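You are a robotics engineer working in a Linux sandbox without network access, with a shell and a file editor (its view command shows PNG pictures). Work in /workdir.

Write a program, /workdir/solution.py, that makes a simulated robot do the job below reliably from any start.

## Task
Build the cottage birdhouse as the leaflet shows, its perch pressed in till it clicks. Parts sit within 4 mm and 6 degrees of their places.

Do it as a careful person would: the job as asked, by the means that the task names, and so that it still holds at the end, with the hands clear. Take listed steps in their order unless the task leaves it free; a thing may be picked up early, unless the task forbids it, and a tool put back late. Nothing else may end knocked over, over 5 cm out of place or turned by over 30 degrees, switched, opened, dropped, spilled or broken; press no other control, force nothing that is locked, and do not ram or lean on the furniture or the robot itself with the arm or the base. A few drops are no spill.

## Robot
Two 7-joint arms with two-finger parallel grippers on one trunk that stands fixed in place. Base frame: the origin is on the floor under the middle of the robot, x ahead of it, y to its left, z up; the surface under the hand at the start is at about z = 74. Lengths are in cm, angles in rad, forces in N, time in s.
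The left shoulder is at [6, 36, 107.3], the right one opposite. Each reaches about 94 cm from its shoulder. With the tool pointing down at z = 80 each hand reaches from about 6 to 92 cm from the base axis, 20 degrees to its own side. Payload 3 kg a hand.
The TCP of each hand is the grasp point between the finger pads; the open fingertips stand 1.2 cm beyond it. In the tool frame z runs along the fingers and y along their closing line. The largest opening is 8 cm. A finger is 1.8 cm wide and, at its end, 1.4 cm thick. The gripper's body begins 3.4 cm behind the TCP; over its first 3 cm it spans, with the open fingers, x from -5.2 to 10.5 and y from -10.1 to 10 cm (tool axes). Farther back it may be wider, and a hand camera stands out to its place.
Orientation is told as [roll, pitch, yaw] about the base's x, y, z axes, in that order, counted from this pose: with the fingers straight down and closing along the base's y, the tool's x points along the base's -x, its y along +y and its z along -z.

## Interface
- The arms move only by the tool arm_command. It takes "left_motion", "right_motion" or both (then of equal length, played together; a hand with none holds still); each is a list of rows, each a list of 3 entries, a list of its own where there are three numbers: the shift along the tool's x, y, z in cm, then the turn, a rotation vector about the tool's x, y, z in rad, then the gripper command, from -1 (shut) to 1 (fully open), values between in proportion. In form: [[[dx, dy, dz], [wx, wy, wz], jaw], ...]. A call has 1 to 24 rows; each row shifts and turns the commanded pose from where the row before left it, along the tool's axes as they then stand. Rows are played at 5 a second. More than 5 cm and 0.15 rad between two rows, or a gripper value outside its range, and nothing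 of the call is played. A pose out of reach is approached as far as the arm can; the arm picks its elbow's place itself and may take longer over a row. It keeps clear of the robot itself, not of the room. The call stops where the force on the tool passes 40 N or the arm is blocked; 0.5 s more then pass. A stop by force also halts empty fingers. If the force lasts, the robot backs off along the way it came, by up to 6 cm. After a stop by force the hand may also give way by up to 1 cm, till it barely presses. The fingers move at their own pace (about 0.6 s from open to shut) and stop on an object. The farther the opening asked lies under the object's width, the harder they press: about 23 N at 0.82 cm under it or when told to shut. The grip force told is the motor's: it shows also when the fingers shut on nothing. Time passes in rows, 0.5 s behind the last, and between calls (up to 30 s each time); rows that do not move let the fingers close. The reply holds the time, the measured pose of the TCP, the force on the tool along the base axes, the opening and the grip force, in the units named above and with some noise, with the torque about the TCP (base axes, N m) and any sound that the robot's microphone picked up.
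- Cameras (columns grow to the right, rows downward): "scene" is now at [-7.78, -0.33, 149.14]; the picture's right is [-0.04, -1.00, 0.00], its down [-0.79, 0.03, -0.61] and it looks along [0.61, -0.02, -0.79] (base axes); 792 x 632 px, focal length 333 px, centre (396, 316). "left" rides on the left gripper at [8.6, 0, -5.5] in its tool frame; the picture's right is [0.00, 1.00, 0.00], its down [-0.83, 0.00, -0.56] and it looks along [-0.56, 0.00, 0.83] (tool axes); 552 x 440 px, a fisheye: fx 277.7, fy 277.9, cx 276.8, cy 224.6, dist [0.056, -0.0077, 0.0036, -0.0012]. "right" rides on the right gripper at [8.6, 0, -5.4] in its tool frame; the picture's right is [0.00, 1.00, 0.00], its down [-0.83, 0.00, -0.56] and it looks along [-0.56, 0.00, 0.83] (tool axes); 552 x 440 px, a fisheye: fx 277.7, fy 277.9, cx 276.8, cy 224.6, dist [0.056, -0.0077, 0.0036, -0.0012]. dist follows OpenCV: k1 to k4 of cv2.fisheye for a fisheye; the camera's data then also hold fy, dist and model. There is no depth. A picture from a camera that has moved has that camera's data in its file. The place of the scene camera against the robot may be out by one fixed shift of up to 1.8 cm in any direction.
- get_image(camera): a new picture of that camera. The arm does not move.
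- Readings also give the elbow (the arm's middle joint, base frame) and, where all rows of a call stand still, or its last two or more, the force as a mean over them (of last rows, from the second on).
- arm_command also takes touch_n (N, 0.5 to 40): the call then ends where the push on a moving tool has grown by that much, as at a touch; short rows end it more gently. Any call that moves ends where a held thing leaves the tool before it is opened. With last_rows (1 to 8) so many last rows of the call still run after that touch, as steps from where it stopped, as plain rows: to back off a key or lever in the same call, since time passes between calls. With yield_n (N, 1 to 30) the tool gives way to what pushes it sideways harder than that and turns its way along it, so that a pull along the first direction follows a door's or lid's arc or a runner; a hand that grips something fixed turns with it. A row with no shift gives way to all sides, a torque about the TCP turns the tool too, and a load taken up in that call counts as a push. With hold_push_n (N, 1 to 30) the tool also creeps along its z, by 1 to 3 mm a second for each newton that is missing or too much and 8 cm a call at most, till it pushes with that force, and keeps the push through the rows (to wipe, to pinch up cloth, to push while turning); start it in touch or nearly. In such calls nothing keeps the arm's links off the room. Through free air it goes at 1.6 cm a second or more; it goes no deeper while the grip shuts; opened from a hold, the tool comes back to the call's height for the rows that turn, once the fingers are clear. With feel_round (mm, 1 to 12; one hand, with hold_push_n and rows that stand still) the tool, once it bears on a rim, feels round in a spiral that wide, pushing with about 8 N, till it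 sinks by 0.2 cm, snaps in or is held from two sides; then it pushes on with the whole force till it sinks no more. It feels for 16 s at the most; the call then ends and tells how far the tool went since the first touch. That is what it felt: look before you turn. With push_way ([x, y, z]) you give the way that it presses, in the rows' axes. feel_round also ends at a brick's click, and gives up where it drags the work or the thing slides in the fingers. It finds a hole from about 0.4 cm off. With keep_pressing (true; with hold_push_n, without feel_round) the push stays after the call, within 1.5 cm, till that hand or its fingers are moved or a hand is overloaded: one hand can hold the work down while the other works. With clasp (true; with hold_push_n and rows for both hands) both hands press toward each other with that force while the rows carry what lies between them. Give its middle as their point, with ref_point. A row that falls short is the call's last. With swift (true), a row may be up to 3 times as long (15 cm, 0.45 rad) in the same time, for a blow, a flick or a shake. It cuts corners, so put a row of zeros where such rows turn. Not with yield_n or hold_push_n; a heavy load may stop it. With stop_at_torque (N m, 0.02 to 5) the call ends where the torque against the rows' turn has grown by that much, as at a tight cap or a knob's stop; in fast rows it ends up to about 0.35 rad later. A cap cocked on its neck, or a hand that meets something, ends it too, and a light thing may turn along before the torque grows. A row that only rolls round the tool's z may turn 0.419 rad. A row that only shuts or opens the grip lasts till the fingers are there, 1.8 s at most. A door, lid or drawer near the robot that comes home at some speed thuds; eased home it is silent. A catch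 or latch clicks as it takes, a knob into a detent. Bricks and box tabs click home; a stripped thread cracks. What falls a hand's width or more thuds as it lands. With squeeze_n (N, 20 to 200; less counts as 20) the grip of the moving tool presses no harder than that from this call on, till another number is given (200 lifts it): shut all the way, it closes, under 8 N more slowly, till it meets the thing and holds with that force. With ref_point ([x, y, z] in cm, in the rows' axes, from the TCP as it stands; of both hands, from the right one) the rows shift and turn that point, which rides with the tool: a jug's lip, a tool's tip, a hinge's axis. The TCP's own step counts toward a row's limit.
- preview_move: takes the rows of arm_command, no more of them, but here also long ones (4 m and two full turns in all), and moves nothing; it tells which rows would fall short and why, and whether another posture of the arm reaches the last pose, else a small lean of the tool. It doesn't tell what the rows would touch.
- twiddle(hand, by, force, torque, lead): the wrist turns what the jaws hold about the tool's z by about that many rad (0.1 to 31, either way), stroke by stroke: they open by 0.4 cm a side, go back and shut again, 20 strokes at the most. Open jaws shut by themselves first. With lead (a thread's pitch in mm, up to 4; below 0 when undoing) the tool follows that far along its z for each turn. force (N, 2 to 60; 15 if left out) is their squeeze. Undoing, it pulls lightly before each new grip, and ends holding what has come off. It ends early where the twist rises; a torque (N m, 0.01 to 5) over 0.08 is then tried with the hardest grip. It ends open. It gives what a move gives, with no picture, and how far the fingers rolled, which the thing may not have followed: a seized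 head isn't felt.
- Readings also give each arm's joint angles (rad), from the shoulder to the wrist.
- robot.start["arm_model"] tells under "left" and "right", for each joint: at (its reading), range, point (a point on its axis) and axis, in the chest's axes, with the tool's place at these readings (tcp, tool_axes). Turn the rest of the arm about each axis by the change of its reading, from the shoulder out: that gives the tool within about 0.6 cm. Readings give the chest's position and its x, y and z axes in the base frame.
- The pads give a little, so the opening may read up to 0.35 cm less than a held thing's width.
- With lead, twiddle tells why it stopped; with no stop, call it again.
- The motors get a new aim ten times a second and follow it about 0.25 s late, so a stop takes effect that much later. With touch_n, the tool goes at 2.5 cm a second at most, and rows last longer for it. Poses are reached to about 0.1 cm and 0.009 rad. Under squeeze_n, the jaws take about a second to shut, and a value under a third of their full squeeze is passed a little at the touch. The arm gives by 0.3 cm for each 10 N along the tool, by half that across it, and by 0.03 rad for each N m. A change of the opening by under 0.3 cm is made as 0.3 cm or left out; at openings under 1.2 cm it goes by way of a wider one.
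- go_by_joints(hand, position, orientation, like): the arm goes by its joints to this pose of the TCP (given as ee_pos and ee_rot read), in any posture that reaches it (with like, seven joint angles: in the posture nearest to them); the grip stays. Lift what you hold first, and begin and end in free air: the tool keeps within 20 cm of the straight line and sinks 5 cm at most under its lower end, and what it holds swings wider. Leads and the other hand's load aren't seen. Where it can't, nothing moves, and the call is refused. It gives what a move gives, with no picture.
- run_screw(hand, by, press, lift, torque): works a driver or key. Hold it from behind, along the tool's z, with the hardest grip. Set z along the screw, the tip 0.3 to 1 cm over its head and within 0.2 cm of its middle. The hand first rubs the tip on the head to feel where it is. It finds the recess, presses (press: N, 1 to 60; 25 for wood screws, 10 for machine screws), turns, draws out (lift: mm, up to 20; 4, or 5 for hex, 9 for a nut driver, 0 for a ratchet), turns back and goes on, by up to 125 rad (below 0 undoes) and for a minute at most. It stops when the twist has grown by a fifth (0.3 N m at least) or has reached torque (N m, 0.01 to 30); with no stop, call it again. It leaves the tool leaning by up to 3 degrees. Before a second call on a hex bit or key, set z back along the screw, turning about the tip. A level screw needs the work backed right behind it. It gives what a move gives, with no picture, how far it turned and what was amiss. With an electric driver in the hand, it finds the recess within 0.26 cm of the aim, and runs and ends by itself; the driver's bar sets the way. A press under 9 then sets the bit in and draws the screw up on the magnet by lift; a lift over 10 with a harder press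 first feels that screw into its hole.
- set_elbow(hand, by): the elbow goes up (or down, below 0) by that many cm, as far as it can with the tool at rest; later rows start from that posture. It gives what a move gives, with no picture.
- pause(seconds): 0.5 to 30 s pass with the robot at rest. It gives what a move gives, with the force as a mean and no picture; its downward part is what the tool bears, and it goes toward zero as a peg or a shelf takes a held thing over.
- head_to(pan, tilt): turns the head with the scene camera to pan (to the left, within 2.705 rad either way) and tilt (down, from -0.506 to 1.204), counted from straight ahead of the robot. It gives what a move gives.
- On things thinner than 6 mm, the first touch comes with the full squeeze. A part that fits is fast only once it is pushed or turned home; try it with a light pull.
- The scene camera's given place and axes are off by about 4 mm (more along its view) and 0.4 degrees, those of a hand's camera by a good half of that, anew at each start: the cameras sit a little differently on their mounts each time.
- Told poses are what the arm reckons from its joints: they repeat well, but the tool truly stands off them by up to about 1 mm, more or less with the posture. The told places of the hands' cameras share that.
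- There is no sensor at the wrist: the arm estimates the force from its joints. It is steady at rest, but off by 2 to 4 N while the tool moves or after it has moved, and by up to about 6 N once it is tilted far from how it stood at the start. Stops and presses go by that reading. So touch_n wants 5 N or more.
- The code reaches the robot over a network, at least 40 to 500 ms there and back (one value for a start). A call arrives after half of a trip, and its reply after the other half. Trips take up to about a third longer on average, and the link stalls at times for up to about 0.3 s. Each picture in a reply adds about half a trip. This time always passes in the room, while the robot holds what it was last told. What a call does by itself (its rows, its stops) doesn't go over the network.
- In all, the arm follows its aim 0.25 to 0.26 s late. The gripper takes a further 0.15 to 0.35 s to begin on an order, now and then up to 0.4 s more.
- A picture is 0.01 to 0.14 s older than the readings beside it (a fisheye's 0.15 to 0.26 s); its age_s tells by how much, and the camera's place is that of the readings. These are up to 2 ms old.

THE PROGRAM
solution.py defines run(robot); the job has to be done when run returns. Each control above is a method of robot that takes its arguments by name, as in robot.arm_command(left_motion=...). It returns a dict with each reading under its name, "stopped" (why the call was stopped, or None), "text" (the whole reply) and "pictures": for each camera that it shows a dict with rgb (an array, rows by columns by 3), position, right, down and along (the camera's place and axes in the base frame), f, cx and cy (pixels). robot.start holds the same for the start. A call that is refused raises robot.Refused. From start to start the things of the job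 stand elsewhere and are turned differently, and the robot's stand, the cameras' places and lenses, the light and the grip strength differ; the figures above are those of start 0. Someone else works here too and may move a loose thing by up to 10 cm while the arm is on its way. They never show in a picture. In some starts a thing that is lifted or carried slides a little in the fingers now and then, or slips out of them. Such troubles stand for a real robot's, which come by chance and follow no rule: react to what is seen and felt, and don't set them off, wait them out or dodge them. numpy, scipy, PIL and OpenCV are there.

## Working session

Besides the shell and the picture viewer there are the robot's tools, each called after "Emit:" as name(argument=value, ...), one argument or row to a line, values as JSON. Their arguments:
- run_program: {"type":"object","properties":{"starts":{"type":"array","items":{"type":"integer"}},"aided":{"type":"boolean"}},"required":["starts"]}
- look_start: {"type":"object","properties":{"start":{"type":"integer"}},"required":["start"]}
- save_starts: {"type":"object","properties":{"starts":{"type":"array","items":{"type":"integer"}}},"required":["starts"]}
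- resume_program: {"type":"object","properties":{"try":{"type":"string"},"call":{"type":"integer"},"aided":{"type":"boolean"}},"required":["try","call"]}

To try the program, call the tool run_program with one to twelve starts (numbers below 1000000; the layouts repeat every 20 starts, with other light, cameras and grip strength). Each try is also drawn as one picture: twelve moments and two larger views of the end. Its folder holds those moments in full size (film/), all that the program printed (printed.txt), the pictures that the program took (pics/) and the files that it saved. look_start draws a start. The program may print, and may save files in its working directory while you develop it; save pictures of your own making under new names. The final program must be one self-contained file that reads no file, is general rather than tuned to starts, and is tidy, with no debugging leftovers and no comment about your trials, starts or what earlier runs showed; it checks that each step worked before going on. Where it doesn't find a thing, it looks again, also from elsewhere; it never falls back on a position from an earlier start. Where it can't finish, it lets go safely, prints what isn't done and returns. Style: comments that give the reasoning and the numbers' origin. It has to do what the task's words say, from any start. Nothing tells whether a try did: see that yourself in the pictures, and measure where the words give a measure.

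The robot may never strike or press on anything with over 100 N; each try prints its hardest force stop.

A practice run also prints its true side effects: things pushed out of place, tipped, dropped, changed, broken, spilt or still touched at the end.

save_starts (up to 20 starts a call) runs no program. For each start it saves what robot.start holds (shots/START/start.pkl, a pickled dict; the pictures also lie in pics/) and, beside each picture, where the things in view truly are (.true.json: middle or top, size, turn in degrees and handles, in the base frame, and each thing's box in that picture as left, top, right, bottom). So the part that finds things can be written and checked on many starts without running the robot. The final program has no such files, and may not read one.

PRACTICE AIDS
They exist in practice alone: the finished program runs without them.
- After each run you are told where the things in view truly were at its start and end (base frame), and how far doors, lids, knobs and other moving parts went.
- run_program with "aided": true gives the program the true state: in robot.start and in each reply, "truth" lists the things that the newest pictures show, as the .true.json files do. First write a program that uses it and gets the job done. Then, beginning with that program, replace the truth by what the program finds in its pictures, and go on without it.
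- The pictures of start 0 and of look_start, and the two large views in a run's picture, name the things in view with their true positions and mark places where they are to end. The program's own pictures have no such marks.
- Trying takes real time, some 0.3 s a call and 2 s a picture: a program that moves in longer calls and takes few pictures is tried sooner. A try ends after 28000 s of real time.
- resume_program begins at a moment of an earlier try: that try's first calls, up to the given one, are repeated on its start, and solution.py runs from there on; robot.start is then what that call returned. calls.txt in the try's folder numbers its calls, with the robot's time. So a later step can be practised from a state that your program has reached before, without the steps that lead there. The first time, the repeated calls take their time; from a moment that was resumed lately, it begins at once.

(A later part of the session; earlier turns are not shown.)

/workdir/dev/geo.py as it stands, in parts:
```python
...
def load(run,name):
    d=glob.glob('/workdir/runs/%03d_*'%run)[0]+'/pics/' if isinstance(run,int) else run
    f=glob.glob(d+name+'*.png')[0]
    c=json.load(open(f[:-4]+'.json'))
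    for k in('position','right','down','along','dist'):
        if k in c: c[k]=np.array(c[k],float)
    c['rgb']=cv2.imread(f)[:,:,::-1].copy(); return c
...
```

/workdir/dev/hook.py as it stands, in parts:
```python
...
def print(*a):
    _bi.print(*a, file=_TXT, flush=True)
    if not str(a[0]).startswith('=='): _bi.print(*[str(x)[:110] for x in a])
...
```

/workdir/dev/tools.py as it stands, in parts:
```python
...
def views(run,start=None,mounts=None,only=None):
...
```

```bash
cd /workdir; cat dev/hook.py dev/tools.py dev/t8.py dev/dry.sh dev/sum.sh | cut -c1-220; head -c 5000 runs/041_start327/log.txt
```

```text
# ---- development hook: records every view, saves the state after each step, resumes
import pickle as _pk, base64 as _b64, traceback as _tb, time as _time
_LOG = []; _CALLS = []
import builtins as _bi
_TXT = open('log.txt', 'w')
def dbg(*a): _bi.print('   .', *a, file=_TXT, flush=True)
def print(*a):
    _bi.print(*a, file=_TXT, flush=True)
    if not str(a[0]).startswith('=='): _bi.print(*[str(x)[:110] for x in a])
_SHAPES = {s.name: s for s in globals().values() if isinstance(s, Shape)}
_JOB = []
def _state(job):
    ix = lambda h: None if h is None else h.side if isinstance(h, Arm) else job.things.index(h)
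    extra = {k: v for k, v in job.__dict__.items() if k not in ('robot', 'things', 'left', 'right', 'arms', 'base') and not callable(v)}
    return dict(things=[(t.name, t.local.copy(), ix(t.holder)) for t in job.things], extra=extra, seats=[t.seat for t in job.things],
                arms=[dict(aim=a.aim.copy(), jaw=a.jaw, calibrated=a.calibrated, width=a.width, mount=a.mount, load=ix(a.load)) for a in job.arms])
def _restore(job, st):
    job.things = [Thing(_SHAPES[n], T) for n, T, _ in st['things']]
    ob = lambda h: None if h is None else getattr(job, h) if isinstance(h, str) else job.things[h]
    for t, (_, _, h) in zip(job.things, st['things']): t.holder = ob(h)
    for t, T in zip(job.things, st.get('seats', ())): t.seat = T
    for a, d in zip(job.arms, st['arms']): a.__dict__.update(d, load=ob(d['load']))
    job.__dict__.update(st['extra']); job.base = (job.every(BASE) or [None])[0]
class _Robot:
    def __init__(s, r): s.r, s.n, s.start, s.last = r, 0, r.start, r.start
    def __getattr__(s, k):
        if k == 'Refused': return s.r.Refused
        def f(**a):
            s.n += 1; s.last = getattr(s.r, k)(**a)
            if k == 'get_image': s.image = s.last
            else: _CALLS.append((s.n, k, a, {q: x for q, x in s.last.items() if q not in ('pictures', 'truth') and (q != 'text' or k != 'arm_command' or len(x) < 3000)}))
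            t = s.last.get('text', '')
            if s.last.get('stopped') or 'sound' in t.lower() or 'heard' in t.lower():
                dbg('call', s.n, k, 'stopped:', s.last.get('stopped'), '|', [l[:150] for l in t.split('\n') if ('sound' in l.lower() or 'heard' in l.lower()) and 'truth' not in l])
            return s.last
        return f
_look0 = Arm.look
def _look(self):
    v = _look0(self); r = self.robot.image
    v.n = len(_LOG); v.truth = r.get('truth')
    _LOG.append(dict(side=self.side, pic={k: x for k, x in r['pictures'][self.side].items() if k != 'rgb'}, opening=self.opening, mount=self.mount,
                     aim=self.aim, pose=self.pose, call=self.robot.n, truth=v.truth, state=_state(_JOB[0]) if _JOB else None))
    return v
Arm.look = _look
def _save(): _pk.dump(_LOG, open('views.pkl', 'wb')); _pk.dump(_CALLS, open('calls.pkl', 'wb'))
np.set_printoptions(precision=3, suppress=True, linewidth=160)
_FROM, _TO, _STATE, _CALL0 = None, None, None, 0
def _dev_run(robot):
    robot = _Robot(robot)
    robot.n = _CALL0
    job = Job(robot); _JOB.append(job); states = {}
    if _STATE: _restore(job, _pk.loads(_b64.b64decode(_STATE)))
    steps = job.steps(); names = [n for n, _ in steps]
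    ix = lambda k: [i for i, n in enumerate(names) if k in n][0]; lo = ix(_FROM) if _FROM else 0; hi = ix(_TO) + 1 if _TO else len(names)
    def wrap_step(name, action):
        def f():
            print('==', name, 'call', robot.n, 'clock', job.left.reply['clock'], job.right.reply['clock'], 'cpu', round(_time.process_time()))
            if name not in states and robot.n:
                job.left.reply = job.right.reply = robot.pause(seconds=0.5)
                states[name] = dict(call=robot.n, state=_state(job)); _pk.dump(states, open('states.pkl', 'wb'))
            action()
        return name, f
    try:
        steps = [wrap_step(*s) for s in steps[lo:hi]]
        if hi < len(names): steps.append(wrap_step(names[hi], lambda: None))
        if hasattr(job, 'work'): job.work(steps)
        else:
            for _, f in steps: f()
    except Exception:
        _bi.print(_tb.format_exc()[-900:])
    finally: _save()
def run(robot): _dev_run(robot)
import sys,glob,pickle,json,os,time
sys.path.insert(0,'/workdir/dev')
from geo import load,rect
from sheet import sheet
for _f in sorted(glob.glob('/workdir/src/*.py')): exec(compile(open(_f).read(),_f,'exec'))
np.set_printoptions(precision=3,suppress=True,linewidth=160)
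def draw(sightings,poses=None,k=3,pad=25,gain=1.2,rot=True):
    s0=sightings[0]; uv=np.vstack([s.uv for s in sightings])
    h,w=s0.view.rgb.shape[:2]
    if len(uv)==0: uv=np.array([[0,0],[w,h]])
    x0,y0=np.maximum(uv.min(0)-pad,0).astype(int); x1,y1=np.minimum(uv.max(0)+pad,[w,h]).astype(int)
    if k>20: k=k/max(x1-x0,y1-y0)
    im=np.clip(s0.view.rgb[y0:y1,x0:x1,::-1]*gain,0,255).astype('uint8'); im=cv2.resize(im,None,fx=k,fy=k,interpolation=cv2.INTER_CUBIC)
    for i,s in enumerate(sightings):
        p=s.uv if poses is None else s.view.pixels(carry(poses[i],s.points))
        if not hasattr(s,'seen'): continue
        m=((p-s.seen)*s.normal).sum(1)
        for q,f,e in zip(p,s.found,m):
            c=(0,255,0) if f and abs(e)<.5 else (0,200,255) if f and abs(e)<1 else (0,0,255)
            cv2.circle(im,tuple(np.round(((q-[x0,y0]+.5)*k-.5)*16).astype(int)),16,c,-1,cv2.LINE_AA,4)
    return cv2.rotate(im,cv2.ROTATE_180) if rot and s0.view.dist is not None else im
def rundir(run,start=None): return glob.glob('/workdir/runs/%03d_start%s'%(run,'*' if start is None else start))[0]
_LOADED=[]
class LazyView(View):
    def __init__(s,pic,f):
        View.__init__(s,dict(pic,rgb=np.ones((2,2,3)))); s.file=f; del s.rgb,s.light
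    def __getattr__(s,k):
        if k not in ('rgb','light'): raise AttributeError(k)
        s.rgb=cv2.imread(s.file)[:,:,::-1].astype(np.float32); s.light=(s.rgb/s.rgb.mean())**2.2; _LOADED.append(s)
        if len(_LOADED)>45:
            o=_LOADED.pop(0); del o.rgb,o.light; o.channels={}; o.search=None
        return s.__dict__[k]
def views(run,start=None,mounts=None,only=None):
    d=rundir(run,start); L=pickle.load(open(d+'/views.pkl','rb'))
    fs=[f for f in glob.glob(d+'/pics/*.png') if 'scene' not in f and not os.path.basename(f).startswith('000')]
    fs.sort(key=lambda f:int(os.path.basename(f).split('_')[0])); fs=fs[len(fs)-len(L):] if len(fs)>len(L) else fs
    out=[]
    for i,(l,f) in enumerate(zip(L,fs)):
        if only is not None and not only(i,l): out.append(None); continue
        v=LazyView(l['pic'],f); m=l['mount'] if mounts is None else mounts[l['side']]
        v.tool=v.pose@inv(CAMERA); v.tool[:3,3]=l['pose'][:3,3]; v.pose=v.tool@CAMERA@(np.eye(4) if m is None else m); v.screens=[(fingers(round(l['opening'],1)),v.tool),(PALM,v.tool)]
        v.log=l; v.file=f; v.side=l['side']; v.n=len(out); out.append(v)
    return out
def truth(start):
    t=json.load(open(f'/workdir/shots/{start%20}/pics/000_scene.true.json'))['things']; o={}
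    for x in t:
        n=x['name'].split()[-1] if 'wall' not in x['name'] else x['name'].split()[0]; c=x['centre']; F=lambda z:flat(c[0],c[1],z,x['yaw']*DEG)
        T={'base':F(76.2),'plug':F(74),'cake':F(74),'post':F(76.1),'window':F(74.8),'gable':F(74.8),'entrance':F(74.8)@shift(0,.45,0),'fence':F(74.6),'roof':F(84),
           'finch':F(74.9)@turn(X,90*DEG)@shift(.1,0,-1.4),'perch':F(74.6)@shift(0,1.5,0)}[n]
        if n=='finch' and x['tilt']<80: T=F(c[2])@turn(Y,x['tilt']*DEG)@shift(.1,0,-1.4)
        o.setdefault(n,[]).append(T)
    return o
def ortho(v,T,xr,yr,ppc=20,gain=1.3,tick=1):
    xs=np.arange(xr[0],xr[1],1/ppc); ys=np.arange(yr[1],yr[0],-1/ppc); XX,YY=np.meshgrid(xs,ys)
    uv=v.project(carry(T,np.stack([XX,YY,0*XX],-1))).astype('float32')
    im=np.clip(cv2.remap(v.rgb[:,:,::-1].copy(),uv[...,0],uv[...,1],cv2.INTER_CUBIC)*gain,0,255).astype('uint8')
    if tick:
        for x in np.arange(np.ceil(xr[0]/tick)*tick,xr[1],tick):
            u=int(round((x-xr[0])*ppc)); cv2.putText(im,'%g'%x,(u+1,10),0,.35,(0,255,255),1)
            for y in np.arange(np.ceil(yr[0]/tick)*tick,yr[1],tick): cv2.drawMarker(im,(u,int(round((yr[1]-y)*ppc))),(255,255,0),cv2.MARKER_CROSS,3)
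        for y in np.arange(np.ceil(yr[0]/tick)*tick,yr[1],tick): cv2.putText(im,'%g'%y,(0,int(round((yr[1]-y)*ppc))-1),0,.35,(0,255,255),1)
    return im

_SHAPES={s.name:s for s in list(globals().values()) if isinstance(s,Shape)}
class FakeArm:
    def __init__(s,side,pose): s.side,s.pose,s.aim=side,pose,pose
def bench_at(v,cls=None):
    """the job's state when view v was taken"""
    st=v.log['state']; b=(cls or Job).__new__(cls or Job)
    b.arms=b.left,b.right=[FakeArm(sd,v.tool if sd==v.side else d['aim']) for sd,d in zip(('left','right'),st['arms'])]
    b.things=[Thing(_SHAPES[n],T) for n,T,_ in st['things']]
    ob=lambda h: None if h is None else getattr(b,h) if isinstance(h,str) else b.things[h]
    for t,(_,_,h) in zip(b.things,st['things']): t.holder=ob(h)
    for t,T in zip(b.things,st.get('seats',())): t.seat=T
    for a,d in zip(b.arms,st['arms']): a.load=ob(d['load']); a.look=lambda:v
    b.__dict__.update(st['extra']); b.base=(b.every(BASE) or [None])[0]; v.arm=getattr(b,v.side)
    return b
def last(only=None,**k):
    S,P,_,_=_DBG['align']; i=[j for j in range(len(S)) if only is None or j in only]
    return draw([S[j] for j in i],[P[j] for j in i],**k)
def oldviews(run,mounts,w={'left':(0.006,-.005,-.036),'right':(-.189,-.135,.043)},opening=8.0):
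    out=[]
    for f in sorted(glob.glob(rundir(run)+'/pics/*.png')):
        n=os.path.basename(f)[:-4]; side=n.split('_')[1]
        if side=='scene' or n.startswith('000'): continue
        v=View(load(run,n)); v.tool=shift(*-np.array(w[side]))@v.pose@inv(CAMERA); v.pose=v.tool@CAMERA@mounts[side]
        v.screens=[(fingers(opening),v.tool),(PALM,v.tool)]; v.side=side; v.n=n; out.append(v)
    return out
def faces(shape,pose,vs,screens=(),spread=(.2,.2,.02,.002,.002,.03),reaches=(8,5,3,3),dist=32,show=True,sig=.15):
    """multi-view pose fit, then an offset for each face; returns pose, views used"""
    vs=[v for v in vs if np.linalg.norm(v.pose[:3,3]-carry(pose,shape.middle))<dist and v.shows(v.project(carry(pose,shape.middle)),40)]
    F=shift(*carry(pose,shape.middle)); mv=lambda x:F@step(x)@inv(F)@pose
    x,su=align([(v,shape,v.screens+list(screens)) for v in vs],lambda x:[inv(v.pose)@mv(x) for v in vs],spread,reaches)
    S,P,_,_=_DBG['align']; print(shape.name,[v.n for v in vs],x,su.round(2))
    keys={}; rows=[]
    for i,(s,T) in enumerate(zip(S,P)):
        if not len(s.points): continue
        m=s.misses(T); base=s.view.pixels(carry(T,s.points))
        for j,k in enumerate(s.k):
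            if not s.found[j]: continue
            n1,n2,p=shape.face1[k],shape.face2[k],shape.points[k]; D=np.linalg.pinv(np.array([n1,n2])); r={}
            for n,d,second in ((n1,D[:,0],0),(n2,D[:,1],1)):
                key=(*(n.round(2)+0.),round(n@p,2))
                if shape.mark[k] and second and np.abs(n).max()<.999: key=('ring',round(shape.mark[k]))
                elif 1e-3<abs(n[np.abs(n).argsort()[1]]) and len(shape.solids[0].normals)>12: key=('round',round(n@p,2))
                r[keys.setdefault(key,len(keys))]=(s.view.pixels(carry(T,p+.01*d))-base[j])@s.normal[j]/.01
            rows.append((r,m[j],s.weight[j],s.sign[j]))
    A=np.zeros((len(rows),len(keys)+1)); b=np.array([r[1] for r in rows]); w0=np.array([r[2] for r in rows])
    for i,r in enumerate(rows):
        for k,v in r[0].items(): A[i,k]=v
        A[i,-1]=r[3]
    d=np.zeros(A.shape[1]); pri=np.diag(np.r_[np.full(len(keys),sig**-2.),.1**-2])
    for sc in (3,2,1,.7,.7):
        w=w0/(1+((b+A@d)/sc)**2)**2; H=A.T@(w[:,None]*A)+pri; d=np.linalg.solve(H,-A.T@(w*b))
    sd=np.sqrt(np.diag(np.linalg.inv(H)))
    if show: print('  ',*[f'{tuple(float(q) if not isinstance(q,str) else q for q in k)}:{d[i]:+.2f}' for k,i in sorted(keys.items(),key=lambda t:str(t[0])) if sd[i]<.03],'bias %.2f'%d[-1])
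    return mv(x),S,P
DBG=_DBG
if os.path.exists('/workdir/view/a.png'): os.remove('/workdir/view/a.png')
class OffRobot:
    def __init__(s,k): s.start=pickle.load(open(f'/workdir/shots/{k if os.path.exists(f"/workdir/shots/{k}/start.pkl") else k%20}/start.pkl','rb'))
def offline(k):
    """a Job that knows the truth of a layout; leaflet and table from the start's scene picture"""
    r=OffRobot(k); j=Job(r); t=truth(k)
    for a in j.arms: a.aim=a.lookout; a.reaches=lambda *p:True; a.reply=dict(a.reply); a.reply[a.side+'_joint angles']=a.homes[0]
    ref={BASE:t['base'][0],ROOF:t['roof'][0],WALL_RACK:t['window'][1]@shift(0,3,-.8),POST_RACK:t['post'][1]@shift(0,2.9,-2.1),FENCE_RACK:t['fence'][0]@shift(0,2.6,-.6),CAKE:t['cake'][0],FINCH:t['finch'][0],PLUG:t['plug']
    for sh,T in ref.items():
        th=Thing(sh,T); j.things+=[th]+[Thing(p,U,th) for p,U in sh.stock]
    j.base=j.things[0]; f=f'/workdir/dev/cache_leaf{k%20}.pkl'
    if not os.path.exists(f):
        sc=View(r.start['pictures']['scene']); j.set_head_right.__func__
        x,su=align([(sc,BASE,[])],lambda x:[inv(shift(*x)@sc.pose)@j.base.pose],[1,1,1],(10,8,5,3,2)); sc.pose=shift(*x)@sc.pose
        j.table=Search(sc).table(); pickle.dump((j.table,j.seek(LEAFLET,[sc],j.things)),open(f,'wb'))
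    j.table,L=pickle.load(open(f,'rb'))
    if L is not None: j.things.append(Thing(LEAFLET,L))
    return j
def plan_view(j,extra=(),k=3):
    im=np.full((100*k,160*k,3),255,'uint8'); px=lambda P:np.int32(np.c_[80-P[:,1],115-P[:,0]]*k)
    cv2.rectangle(im,*map(tuple,px(j.table).tolist()),(180,200,220),-1)
    for sh,T,c in [(t.shape,t.pose,(0,0,0)) for t in j.things]+list(extra):
        for s in sh.solids: cv2.polylines(im,[cv2.convexHull(px(carry(T,s.corners)))],True,c,1)
    return im
# offline dry run of planning and travel on the true layouts
exec(open('/workdir/dev/tools.py').read())
import io,contextlib
def dbg(*a):
    if a[0]=='detour': print('detour',end=' ')
OffRobot.Refused=KeyError
def invented(k):
    """a layout made of the table-relative places of the real ones, each thing from another"""
    rng=np.random.default_rng(k); js=invented.js=getattr(invented,'js',None) or [offline(i) for i in range(20)]
    j=offline(int(rng.integers(20))); tops=[t for t in j.things if t.holder is None]
    while True:
        done=[]
        for t in sorted(tops,key=lambda t:(t.shape is not LEAFLET,-t.shape.radius)):
            for _ in range(200 if t.shape is not LEAFLET else 0):
                o=js[rng.integers(20)]; T=shift(*(j.table[0]-o.table[0]))@o.every(t.shape)[0].pose
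                free=t.shape in (BASE,ROOF,FINCH)
                t.local=about(carry(T,t.shape.middle),flat(*rng.normal(0,2,2),0,rng.uniform(-3.2,3.2) if free else rng.normal(0,.1)))@T
                if within(carry(t.pose,t.shape.corners)[:,:2],j.table,1.5) and all(gap(t.shape,t.pose,u.shape,u.pose,3)>=2.5 for u in done): break
            else:
                if t.shape is not LEAFLET: break
            done.append(t)
        else: return j
def fine(path):
    n=1+int(max(np.divide(extent(*path),(2,.1)))); return [blend(*path,k/n) for k in range(1,n+1)]
def rig(j):
    for a in j.arms:
        def go(T,speed=4,slack=.5,a=a,**k):
            tr=a.chain.follow(a.joints,fine([a.aim,T]))
            if tr is None: raise Trouble('kinematics')
            a.aim=T; a.reply[a.side+'_joint angles']=tr[-1]; a.reply[a.side+'_ee_pos']=T[:3,3]; a.reply[a.side+'_ee_rot']=Rotation.from_matrix(T[:3,:3]@DOWN[:3,:3]).as_euler('xyz')
            j.least=min(j.least,min(a.chain.slack(q) for q in tr))
        def grip(o,a=a): a.reply[a.side+'_grip_width']=o or j.w
        def home(k,a=a,go=go):
            if apart(a.aim,a.lookout)[0]>1: print('jump',end=' ')
            a.aim=a.lookout; a.reply[a.side+'_joint angles']=a.homes[k]; go(a.lookout,a=a)
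        a.go=a.glide=a.settle=go; a.grip=grip; a.go_home=home; a.calibrated=True; go(a.lookout)
        a.feel=lambda way,l,s,f,go=go,a=a:(go(shift(*(way*(l-.05)))@a.aim),0)[1]
        a.feel_round=lambda *s,a=a:setattr(a,'clicks',a.clicks+1)
    plan=j.plan
    def p(*a,**k):
        r=plan(*a,**k)
        if r: j.w=r.grasp.width; j.g=r
        return r
    j.plan=p
    def reloc(arm,t):
        if t.shape is FINCH and t.holder is None and abs(t.pose[2,1])<.5 and t.origin is not None: t.local=flat(*t.pose[:2,3],0,1.)@FINCH.rests[0]
        return True
    j.relocate=reloc; j.sight=lambda *a,**k:None; j.line_up=lambda *a,**k:None; j.enter_boss=lambda arm,wall,out:arm.go(wall.pose@BOSS@inv(arm.load.local))
    def in_seat(arm,thing,seat): thing.holder,thing.local,thing.seat,thing.lost=j.base,seat,seat,False; j.used=arm.side; return True
    j.check_seat=in_seat
    cs=j.choose_site
    def c():
        t=time.time(); s,b=cs(); print('site',s[:2,3].round(),round(yaw_of(s)/DEG),[x.name[-5:] for x in b],'%.0fs'%(time.time()-t),end=' '); return s,b
    j.choose_site=c
def dry(k,j=None):
    j=j or (offline(k) if k<20 else invented(k)); j.least=9; rig(j); print(k,end=': ')
    for (name,act),task in zip(j.steps()[1:],[None]+STEPS+[None]):
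        j.least=9
        with contextlib.redirect_stdout(io.StringIO()) as out: ok=j.attempt(name,act,4)
        print(out.getvalue().replace('\n',';')[:130],end='')
        if not ok: print('FAIL',name,DBG.get('why'),end=''); break
        if task and j.used!=task.side: print(f'[{name}: {j.used}]',end=' ')
        if j.least<.03: print(f'({name} slack {j.least:.2f})',end=' ')
    print(flush=True); return j
if __name__=='__main__':
    for k in map(int,sys.argv[1:]): dry(k)
cd /workdir; A=${1:-0}; python3 dev/t8.py $(seq $A $((A+9))) > /tmp/a.txt 2>&1 & python3 dev/t8.py $(seq $((A+10)) $((A+19))) > /tmp/b.txt 2>&1; wait; cat /tmp/a.txt /tmp/b.txt | sed 's/picket //g; s/corner //g; s/there 
#!/bin/bash
# sum.sh RUNPREFIX: one line a step
for d in /workdir/runs/$1*; do echo "# $(basename $d)"; grep -v " fit \|line_up\|changed by as much\| rel \| calib\| width \| press " $(ls $d/log.txt $d/printed.txt 2>/dev/null|head -1) | sed 's/^   \. //; s/ call \([0-9
== survey call 0 clock 0.0 0.0 cpu 1
   . locate 2 base 1.0 0.98 [2.95 2.95] True
   . calib right [-0.056 -0.041 -0.024 -0.001 -0.     0.003  0.113 -0.054 -0.184 -0.001 -0.001 -0.004] [1. 1. 1. 1. 1. 1.]
== base call 43 clock 13.3 86.2 cpu 29
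   . site [55. -1.] -90 ['finch', 'perch']
   . plan finch right 2.4 1 [50.424 -5.219 75.35 ] 150 90
   . locate 10 finch 0.78 0.96 [2.7  1.83 1.79 2.16 2.69 1.86 1.81 2.15] True
   . width finch 4.65 [-0.9  0.4  1.6] 43.5
   . locate 11 finch 0.78 0.94 [2.65 1.89 1.91 2.09 2.65 1.87 1.91 2.08] True
   . plan perch right 2.4 0 [61.506 -9.031 75.351] -19 135
   . locate 12 perch 0.9 0.91 [2.43 2.31 2.54 2.52 2.43 2.71 2.44 2.39 2.48 2.49 2.43 2.72] True
   . width perch 1.17 [0.2 0.8 1.4] 43.6
   . call 79 arm_command stopped: stopped in row 7 (right hand): the force on the tool passed its limit at 69 N (the readings are from after the stop); the commanded pose is now the measured one | []
base: the right hand fell 3.5 cm and 0.06 rad short: stopped in row 7 (right hand): the force on the tool passed its limit at 69 N (the readings are from after the stop); the commanded pose is now the measured one
== base call 80 clock 100.5 199.4 cpu 48
   . call 85 arm_command stopped: stopped in row 10 (right hand): the force on the tool changed by as much as was asked; the commanded pose now lies on the row's line, as far along as the tool got | []
   . site [55. -1.] -90 ['perch']
   . plan perch right 2.3 0 [61.482 -9.083 75.356] -16 135
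   . locate 13 perch 0.75 0.91 [2.45 2.2  2.33 2.4  2.36 2.57 2.44 2.37 2.39 2.4  2.41 2.57] True
   . width perch 1.17 [1.4 3.  1.3] 43.9
   . call 102 arm_command stopped: stopped in row 6 (right hand): the force on the tool passed its limit at 76 N (the readings are from after the stop); the commanded pose is now the measured one | []
base: the right hand fell 3.8 cm and 0.00 rad short: stopped in row 6 (right hand): the force on the tool passed its limit at 76 N (the readings are from after the stop); the commanded pose is now the measured one
== base call 103 clock 100.5 258.7 cpu 51
   . site [55. -1.] -90 ['perch']
   . plan perch right 2.3 0 [61.33  -9.242 75.357] -15 135
   . locate 14 perch 0.92 0.9 [2.38 2.43 2.47 2.5  2.39 2.71 2.41 2.42 2.49 2.49 2.38 2.71] True
   . width perch 1.17 [-0.3  2.4  3.4] 44.2
   . call 126 arm_command stopped: stopped in row 7 (right hand): the force on the tool passed its limit at 88 N (the readings are from after the stop); the commanded pose is now the measured one | []
base: the right hand fell 3.2 cm and 0.10 rad short: stopped in row 7 (right hand): the force on the tool passed its limit at 88 N (the readings are from after the stop); the commanded pose is now the measured one
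   . call 132 arm_command stopped: stopped in row 11 (right hand): the force on the tool changed by as much as was asked; the commanded pose now lies on the row's line, as far along as the tool got | []
== base call 134 clock 100.5 336.7 cpu 55
   . site [55. -1.] -90 ['perch']
   . plan perch right 2.4 0 [61.229 -9.258 75.355] -15 135
   . locate 15 perch 0.91 0.91 [2.72 2.37 2.55 2.48 2.52 2.72 2.72 2.5  2.54 2.48 2.51 2.73] True
   . width perch 1.17 [-1.   0.8  4. ] 43.8
   . call 149 arm_command stopped: stopped in row 5 (right hand): the force on the tool passed its limit at 76 N (the readings are from after the stop); the commanded pose is now the measured one | []
base: the right hand fell 3.6 cm and 0.01 rad short: stopped in row 5 (right hand): the force on the tool passed its limit at 76 N (the readings are from after the stop); the commanded pose is now the measured one
== base call 150 clock 100.5 378.4 cpu 58
   . site [55. -1.] -90 ['perch']
   . plan perch right 2.4 0 [61.203 -9.486 75.356] -15 135
   . locate 16 perch 0.9 0.9 [2.71 2.43 2.49 2.52 2.46 2.69 2.71 2.43 2.49 2.52 2.46 2.69] True
   . width perch 1.12 [0.6 2.4 2.8] 43.6
   . call 173 arm_command stopped: stopped in row 5 (right hand): the force on the tool passed its limit at 65 N (the readings are from after the stop); the commanded pose is now the measured one | []
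base: the right hand fell 3.7 cm and 0.01 rad short: stopped in row 5 (right hand): the force on the tool passed its limit at 65 N (the readings are from after the stop); the commanded pose is now the measured one
== base call 174 clock 100.5 438.0 cpu 61
   . site [55. -1.] -90 ['perch']
   . plan perch right 2.4 0 [61.255 -9.546 75.352] -15 135
   . locate 17 perch 0.87 0.91 [2.68 2.3  2.45 2.46 2.45 2.68 2.42 2.29 2.46 2.47 2.43 2.68] True
   . width perch 1.17 [-0.1  1.6  0.7] 43.5
   . call 197 arm_command stopped: stopped in row 6 (right hand): the force on the tool passed its limit at 52 N (the readings are from after the stop); the commanded pose is now the measured one | []
base: the right hand fell 3.7 cm and 0.01 rad short: stopped in row 6 (right hand): the force on the tool passed its limit at 52 N (the readings are from after the stop); the commanded pose is now the me
```

```bash
cd /workdir; cat > /tmp/mv.py <<'E'
import pickle,glob,sys,numpy as np,os
np.set_printoptions(precision=1,suppress=True)
for d in sorted(glob.glob('/workdir/runs/0[23456789]*')):
    f=d+'/views.pkl'
    if not os.path.exists(f): continue
    try: L=pickle.load(open(f,'rb'))
    except Exception as e: continue
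    last={}
    for i,l in enumerate(L):
        tr=l.get('truth')
        if not tr: continue
        if isinstance(tr,dict): tr=tr.get('things',tr)
        st=l['state']
        names=[t['name'] for t in tr]
        for t in tr:
            n=t['name']
            if names.count(n)>1 or 'post' in n or 'fence' in n or 'window' in n: continue
            c=np.array(t.get('centre',t.get('top')))
            if n in last:
                c0,i0=last[n]
                if np.linalg.norm(c-c0)>2 and abs(c[2]-c0[2])<.3:
                    # was it moved by us?
                    key=n.split()[-1] if 'wall' not in n else n.split()[0]
                    m=[T for nm,T,h in st['things'] if key in nm and h is None and 'rack' not in nm]
                    m0=[T for nm,T,h in L[i0]['state']['things'] if key in nm and h is None and 'rack' not in nm]
                    if m and m0 and np.linalg.norm(m[0][:2,3]-m0[0][:2,3])<1.5:
                        print(os.path.basename(d),n,'view',i0,'->',i,'calls',L[i0]['call'],l['call'],c0,c,'hand',l['side'],L[i0]['pose'][:3,3],l['pose'][:3,3])
            last[n]=c,i
E
python3 /tmp/mv.py
```

```text
028_start122 birdhouse base view 9 -> 10 calls 48 60 [51.2 -5.5 75.1] [46.5 -1.7 75.1] hand right [54.2 -5.6 83.2] [54.3 -5.7 83.2]
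029_start211 birdhouse roof view 73 -> 74 calls 508 516 [ 73.4 -39.6  79. ] [ 66.  -33.5  79. ] hand right [44.8  1.1 86. ] [ 73.1 -39.7  90.4]
029_start213 carved finch view 24 -> 25 calls 119 126 [ 44.5 -11.8  74.9] [ 43.4 -21.4  74.9] hand right [69.6 -7.9 89.8] [ 44.4 -10.3  82.3]
029_start216 carved finch view 103 -> 104 calls 653 660 [ 55.5 -53.2  74.9] [ 56.8 -46.3  74.9] hand right [ 55.8  -1.2 100.4] [ 55.9 -52.7  82.8]
030_start215 seed cake view 20 -> 21 calls 125 134 [ 46.1 -41.2  75.5] [ 44.3 -50.2  75.5] hand right [49.9 -1.  82.2] [ 45.9 -41.1  83.9]
030_start219 nest plug view 17 -> 18 calls 100 109 [ 58.7 -40.6  75.5] [ 65.2 -34.5  75.5] hand right [45.3 -0.9 83.6] [ 58.7 -40.8  83.9]
030_start223 carved finch view 17 -> 18 calls 83 94 [43.9 -3.1 74.9] [43.  -8.6 74.9] hand right [42.9 -3.  82.4] [44.5 -3.  97. ]
033_start235 carved finch view 14 -> 15 calls 67 73 [47.1  7.5 74.9] [54.2  9.9 74.9] hand left [65.4  6.3 89.8] [48.   7.4 82.7]
034_start244 seed cake view 16 -> 17 calls 103 118 [ 40.  -34.8  75.5] [ 39.3 -43.6  75.5] hand right [ 40.  -34.9  83.9] [ 40.  -34.8  83.9]
034_start245 carved finch view 83 -> 84 calls 573 585 [ 54.2 -49.9  74.9] [ 45.7 -50.8  74.9] hand right [ 55.5 -50.1  82.7] [ 55.4 -50.1  82.7]
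034_start246 birdhouse base view 10 -> 11 calls 47 52 [57.9  8.6 75.1] [66.4 13.  75.1] hand right [ 47.  -46.  109.9] [52.9 -4.8 82.3]
034_start251 seed cake view 13 -> 14 calls 74 88 [ 48.  -60.6  75.5] [ 54.5 -55.7  75.5] hand right [ 48.1 -60.6  83.9] [ 48.1 -60.7  83.8]
034_start260 seed cake view 14 -> 15 calls 96 111 [ 32.3 -13.9  75.5] [38.9 -9.  75.5] hand right [ 32.4 -14.1  83.8] [ 32.4 -13.9  83.9]
040_start323 birdhouse base view 12 -> 13 calls 64 72 [ 61.3 -14.   75.1] [ 59.1 -19.1  75.1] hand right [38.9 22.  82.7] [ 64.4 -14.   83.3]
040_start327 carved finch view 10 -> 11 calls 52 62 [51.3 -5.9 74.9] [ 48.3 -10.4  74.9] hand right [50.4 -5.2 82.4] [51.9 -5.9 97. ]
041_start327 birdhouse roof view 11 -> 12 calls 62 70 [ 69.1 -22.3  79. ] [ 73.  -30.9  79. ] hand right [47.9 16.  81.3] [61.5 -9.  82.4]
```

```bash
cd /workdir; sed -n 1,90p runs/041_start327/calls.txt | cut -c1-150 | sed -n '1,6p;36,90p'; cat src/30_vision.py
```

```text
1 1.7 s arm_command
2 4.3 s arm_command
3 5.5 s arm_command
4 7.3 s arm_command
5 10.4 s arm_command
6 11.6 s arm_command
36 76.5 s pause
37 76.8 s get_image
38 79.9 s arm_command
39 84.0 s arm_command
40 84.3 s get_image
41 84.8 s get_image
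42 86.2 s pause
43 86.5 s get_image
44 100.5 s pause
45 116.9 s go_by_joints
46 120.5 s arm_command
47 124.1 s arm_command
48 126.0 s arm_command
49 127.3 s pause
50 127.6 s get_image
51 130.2 s arm_command
52 131.4 s arm_command
53 134.7 s arm_command
54 136.7 s arm_command
55 139.0 s arm_command
56 142.2 s arm_command
57 143.4 s arm_command
58 146.4 s arm_command
59 148.4 s arm_command
60 150.6 s arm_command
61 151.8 s pause
62 152.1 s get_image
63 154.4 s arm_command
64 159.2 s arm_command
65 160.4 s arm_command
66 162.1 s go_by_joints
67 169.9 s arm_command
68 171.8 s arm_command
69 173.1 s pause
70 173.4 s get_image
71 175.8 s arm_command
72 177.0 s arm_command
73 180.3 s arm_command
74 182.2 s arm_command
75 184.6 s arm_command
76 186.7 s arm_command
77 190.3 s arm_command
78 193.9 s arm_command
79 195.9 s arm_command
80 199.4 s arm_command
81 200.7 s arm_command
82 204.2 s arm_command
83 207.8 s arm_command
84 210.0 s arm_command
85 212.7 s arm_command
86 214.7 s arm_command
87 216.9 s arm_command
88 218.7 s arm_command
89 222.5 s arm_command
90 229.2 s arm_command

# ------------------------------------------------------------------------------------------------------- pictures

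class View:
    """One picture with its camera."""

    def __init__(self, picture):
        self.rgb = picture['rgb'].astype(np.float32)
        self.light = (self.rgb / self.rgb.mean()) ** 2.2           # only in linear light does blur leave edges in place
        self.focal = np.array([picture['f'], picture.get('fy', picture['f'])])
        self.centre = np.array([picture['cx'], picture['cy']]) - 0.5   # told from the first pixel's corner
        self.dist = picture['dist'] if picture.get('model') == 'fisheye' else None
        self.pose = frame(picture['position'], [picture[k] for k in ('right', 'down', 'along')])
        self.screens = []                    # (shape, pose) of what rides with the camera and blocks its view
        self.arm = self.tool = self.search = None
        self.channels = {}

    def pixels(self, points):
        """Where points, given in the camera's frame, fall in the picture."""
        xy, z = points[..., :2], points[..., 2:]
        if self.dist is None:
            return self.centre + self.focal * xy / np.maximum(z, 1e-3)
        r = np.linalg.norm(xy, axis=-1, keepdims=True) + 1e-9
        angle = np.minimum(np.arctan2(r, z), 1.5)
        return self.centre + self.focal * xy / r * angle * np.polyval([*self.dist[::-1], 1.0], angle ** 2)

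    def project(self, points):
        return self.pixels(carry(inv(self.pose), points))

    def sight(self, uv):
        """The direction, in the room, in which a pixel looks."""
        xy = (uv - self.centre) / self.focal
        if self.dist is not None:
            r = angle = np.linalg.norm(xy) + 1e-9
            for _ in range(5):
                angle = r / np.polyval([*self.dist[::-1], 1.0], angle ** 2)
            xy = xy / r * np.tan(min(angle, 1.5))
        return self.pose[:3, :3] @ unit(np.array([*xy, 1.0]))

    def shows(self, uv):
        """Which pixels lie in the picture? A fisheye's corners are black beyond 1.07 rad from its axis."""
        size, margin = np.array(self.rgb.shape[1::-1]), 3
        inside = ((uv >= margin) & (uv < size - 1 - margin)).all(axis=-1)
        if self.dist is not None:
            inside &= np.linalg.norm((uv - self.centre) / self.focal, axis=-1) < 1.1
        return inside

    def channel(self, name):
        if name not in self.channels:
            mixes = {'R': (1, 0, 0), 'G': (0, 1, 0), 'white': (0, 0, 1), 'blue': (-1, 0, 1), 'yellow': (0.5, 0.5, -0.4),
                     'red': (0.6, -1.2, 0), 'warm': (1, -1, 0), 'unblue': (0, 0, -1), 'grey': (0.3, 0.4, 0.3),
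                     'dark': (-0.15, -0.2, -0.15)}
            self.channels[name] = self.light @ np.array(mixes[name], np.float32)
        return self.channels[name]


def sample(image, uv):
    """The image's values at a two-dimensional array of pixel places."""
    uv = uv.astype(np.float32)
    return cv2.remap(image, uv[..., 0], uv[..., 1], cv2.INTER_CUBIC, borderMode=cv2.BORDER_REPLICATE)


class Sighting:
    """The edge points of a shape that a view should show, and where the picture has edges near them."""

    def __init__(self, view, shape, in_camera, screens, creases):
        eye = inv(in_camera)[:3, 3]
        sight = eye - shape.points
        sight /= np.linalg.norm(sight, axis=1, keepdims=True)
        facing1, facing2 = (sight * shape.face1).sum(axis=1), (sight * shape.face2).sum(axis=1)
        is_mark = shape.mark != 0
        outline = (facing1 > 0) != (facing2 > 0)
        crease = (np.minimum(facing1, facing2) > 0.15) & ((shape.face1 * shape.face2).sum(axis=1) < 0.7)
        use = np.where(is_mark, facing1 > 0.2, outline | (crease & creases))
        use &= np.abs((sight * shape.tangent).sum(axis=1)) < 0.97
        uv = view.pixels(carry(in_camera, shape.points))
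        use &= view.shows(uv) & (carry(in_camera, shape.points)[:, 2] > 1)
        k = np.flatnonzero(use)
        k = k[~shape.hides(eye, shape.points[k] + 0.03 * sight[k], -0.005)]
        for other, pose in screens:
            to_other = inv(pose) @ view.pose @ in_camera
            k = k[~other.hides(carry(to_other, eye), carry(to_other, shape.points[k]), 0.2)]
        self.view, self.points, self.tones = view, shape.points[k], shape.tones[k]
        self.k = k  #dbg
        ahead = view.pixels(carry(in_camera, self.points + 0.01 * shape.tangent[k])) - uv[k]
        ahead /= np.linalg.norm(ahead, axis=1, keepdims=True)
        outward = np.where(is_mark[k, None], shape.face2[k], shape.face1[k] + shape.face2[k])
        outward = view.pixels(carry(in_camera, self.points + 0.01 * outward)) - uv[k]
        self.normal = ahead[:, ::-1] * [1, -1]
        self.normal *= np.where((self.normal * outward).sum(axis=1) < 0, -1, 1)[:, None]
        self.sign = np.where(is_mark, shape.mark, outline)[k]      # 0: either side may be the brighter
        self.uv = uv[k]
        # Misses are counted in pixels, but the models are good to 0.4 mm only, which close by is more than one.
        self.grain = np.maximum(0.04 * view.focal[0] / np.linalg.norm(self.points - eye, axis=1), 1.0)[:, None]

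    def search(self, reach):
        """Takes for each point the best edge within `reach` pixels across it: strong, near and the right way round."""
        if not len(self.points):
            self.found, self.weight, self.seen = np.zeros(0, bool), np.zeros(0), self.uv
            return
        t = np.arange(-reach - 1.5, reach + 1.51, 0.5)
        line = self.uv[:, None] + t[:, None] * (self.grain * self.normal)[:, None]
        beside = self.normal[:, None, ::-1] * [1, -1]
        drop = np.zeros((len(line), len(t) - 4))
        for tones in np.unique(self.tones):
            for signed in (True, False):
                k = np.flatnonzero((self.tones == tones) & ((self.sign != 0) == signed))
                for tone in (tones.split() if signed else ['G']) if len(k) else ():
                    image = self.view.channel(tone)
                    profile = np.mean([sample(image, line[k] + s * beside[k]) for s in (-1, 0, 1)], axis=0)
                    change = profile[:, :-4] - profile[:, 4:]
                    drop[k] = np.maximum(drop[k], change * self.sign[k, None] if signed else np.abs(change))
        # A step is judged as the eye and the grain see it, against the brightness round it.
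        drop /= 2.2 * np.maximum(sample(self.view.channel('grey'), line).mean(axis=1, keepdims=True), 0.05) ** 0.55
        t, left, middle, right = t[3:-3], drop[:, :-2], drop[:, 1:-1], drop[:, 2:]
        merit = np.minimum(middle, 0.25) * np.exp(-0.5 * (t / reach) ** 2) * ((middle >= left) & (middle > right))
        rows, best = np.arange(len(merit)), merit.argmax(axis=1)
        left, middle, right = left[rows, best], middle[rows, best], right[rows, best]
        offset = t[best] + 0.25 * (right - left) / np.maximum(2 * middle - left - right, 1e-6)
        self.found = merit[rows, best] > 0.025                     # the grain makes steps of about 0.02
        self.weight = self.found * np.clip(middle / 0.15, 0, 1) * np.where(self.sign == 0, 0.5, 1.0)
        self.seen = self.uv + np.where(self.found, offset, 0.0)[:, None] * self.grain * self.normal

    def misses(self, in_camera):
        return ((self.view.pixels(carry(in_camera, self.points)) - self.seen) * self.normal / self.grain).sum(axis=1)

    def support(self, misses):
        """The share of the edges that the picture bears out to a pixel. A long thing can slide along itself and still
        match most of its points, so each direction counts about alike, however few points it has."""
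        weight = 1 / (((self.normal @ self.normal.T) ** 8).sum(axis=1) + 15)
        return np.sum(weight * self.found * (np.abs(misses) < 1.0)) / max(weight.sum(), 1e-9) * min(len(weight) / 20, 1)


def align(subjects, place, spread, reaches):
    """Moves models till their edges lie on the pictures' edges.

    `subjects` lists (view, shape, screens); place(x) gives each shape's pose in its camera for the unknowns x, whose
    likely sizes are `spread`. In each round the edges are sought within the next of the `reaches`, in pixels; creases
    count only in the finest. Returns x and, for each subject, the share of its edges that the picture bears out.
    """
    # Blur and glare make a thing look a little larger or smaller than it is. That is one more unknown for each.
    n, spread = len(spread), np.r_[spread, [0.4] * len(subjects)]
    x = np.zeros(len(spread))
    for reach in reaches:
        sightings = [Sighting(view, shape, T, screens, reach <= 2)
                     for (view, shape, screens), T in zip(subjects, place(x[:n]))]
        if sum(len(s.points) for s in sightings) < 8:
            return x[:n], np.zeros(len(subjects))
        for s in sightings:
            s.search(reach)
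        weight = np.concatenate([s.weight for s in sightings])

        def misses(x):
            return np.concatenate([s.misses(T) + grown * s.sign for s, T, grown in zip(sightings, place(x[:n]), x[n:])])

        miss, start = misses(x), x.copy()
        J = np.column_stack([(misses(x + 1e-4 * e) - miss) / 1e-4 for e in np.eye(len(x))])
        for scale in (0.6, 0.4, 0.25, 0.2, 0.2):
            w = weight / (1 + ((miss + J @ (x - start)) / (scale * reach)) ** 2) ** 2
            # Neighbouring points share their errors, so each counts as if it were good to a whole pixel only.
            x = np.linalg.solve(J.T @ (w[:, None] * J) + np.diag(spread ** -2.0), J.T @ (w * (J @ start - miss)))
    _DBG['align'] = sightings, place(x[:n]), J, w; _DBG['x'] = x  #dbg
    split = np.split(misses(x), np.cumsum([len(s.points) for s in sightings]))
    return x[:n], np.array([s.support(miss) for s, miss in zip(sightings, split)])
```

```bash
cd /workdir; ls runs/041_start327/pics | head -30; ls runs | wc -l; ls runs | tail -50 | tr '\n' ' '; cat dev/geo.py | head -30; cat runs/041_start327/pics/*scene.json | head -c 900
```

```text
000_left.json
000_left.png
000_right.json
000_right.png
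000_scene.json
000_scene.png
009_scene.json
009_scene.png
011_left.json
011_left.png
013_right.json
013_right.png
018_right.json
018_right.png
023_right.json
023_right.png
028_right.json
028_right.png
034_right.json
034_right.png
041_right.json
041_right.png
046_right.json
046_right.png
050_scene.json
050_scene.png
051_left.json
051_left.png
053_right.json
053_right.png
142
033_start238 033_start239 033_start240 033_start241 033_start242 034_start243 034_start244 034_start245 034_start246 034_start247 034_start248 034_start249 034_start250 034_start251 034_start252 034_start256 034_start260 035_start301 035_start302 035_start313 035_start314 035_start315 035_start317 035_start318 035_start319 035_start320 035_start323 035_start327 035_start336 037_start317 037_start323 037_start327 038_start327 039_start327 040_start203 040_start214 040_start242 040_start317 040_start323 040_start327 040_start337 040_start343 040_start349 040_start357 041_start203 041_start214 041_start317 041_start327 041_start337 041_start343 import numpy as np, cv2, json, glob, os
from scipy.spatial.transform import Rotation as Rot
def load(run,name):
    d=glob.glob('/workdir/runs/%03d_*'%run)[0]+'/pics/' if isinstance(run,int) else run
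    f=glob.glob(d+name+'*.png')[0]
    c=json.load(open(f[:-4]+'.json'))
    for k in('position','right','down','along','dist'):
        if k in c: c[k]=np.array(c[k],float)
    c['rgb']=cv2.imread(f)[:,:,::-1].copy(); return c
def proj(c,P):
    P=np.asarray(P,float)-c['position']
    x,y,z=P@c['right'],P@c['down'],P@c['along']
    if c.get('model')=='fisheye':
        r=np.hypot(x,y)+1e-9; th=np.arctan2(r,z); k=c['dist']; t2=th*th
        s=th*(1+t2*(k[0]+t2*(k[1]+t2*(k[2]+t2*k[3]))))/r
    else: s=1/z
    return np.stack([c['cx']+c['f']*x*s,c['cy']+c.get('fy',c['f'])*y*s],-1)
def Rz(a): return Rot.from_rotvec([0,0,a]).as_matrix()
def rect(c,o,ex,ey,xr,yr,ppc=40,grid=True,gain=1.):
    xs=np.arange(xr[0],xr[1],1/ppc); ys=np.arange(yr[1],yr[0],-1/ppc)
    X,Y=np.meshgrid(xs,ys); P=np.array(o)+X[...,None]*np.array(ex)+Y[...,None]*np.array(ey)
    uv=proj(c,P).astype('float32')
    im=cv2.remap(c['rgb'][:,:,::-1].copy(),uv[...,0],uv[...,1],cv2.INTER_CUBIC)
    im=np.clip(im*gain,0,255).astype('uint8')
    if grid:
        for x in range(int(np.ceil(xr[0])),int(xr[1])+1):
            u=int(round((x-xr[0])*ppc))
            cv2.putText(im,str(x),(u+1,10),0,.35,(0,255,255),1)
            for y in range(int(np.ceil(yr[0])),int(yr[1])+1):
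                v=int(round((yr[1]-y)*ppc)); cv2.drawMarker(im,(u,v),(255,255,0),cv2.MARKER_CROSS,5)
{"position": [-6.95, -0.22, 150.27], "right": [-0.0234, -0.9997, 0.0], "down": [-0.7124, 0.0167, -0.7016], "along": [0.7014, -0.0164, -0.7126], "f": 403.4, "cx": 396.0, "cy": 316.0, "age_s": 0.075}{"position": [-6.95, -0.22, 150.27], "right": [-0.0234, -0.9997, 0.0], "down": [-0.7124, 0.0167, -0.7016], "along": [0.7014, -0.0164, -0.7126], "f": 403.4, "cx": 396.0, "cy": 316.0, "age_s": 0.08}{"position": [-6.95, -0.22, 150.27], "right": [-0.0235, -0.9997, 0.0], "down": [-0.7124, 0.0167, -0.7016], "along": [0.7014, -0.0164, -0.7126], "f": 403.4, "cx": 396.0, "cy": 316.0, "age_s": 0.09}
```

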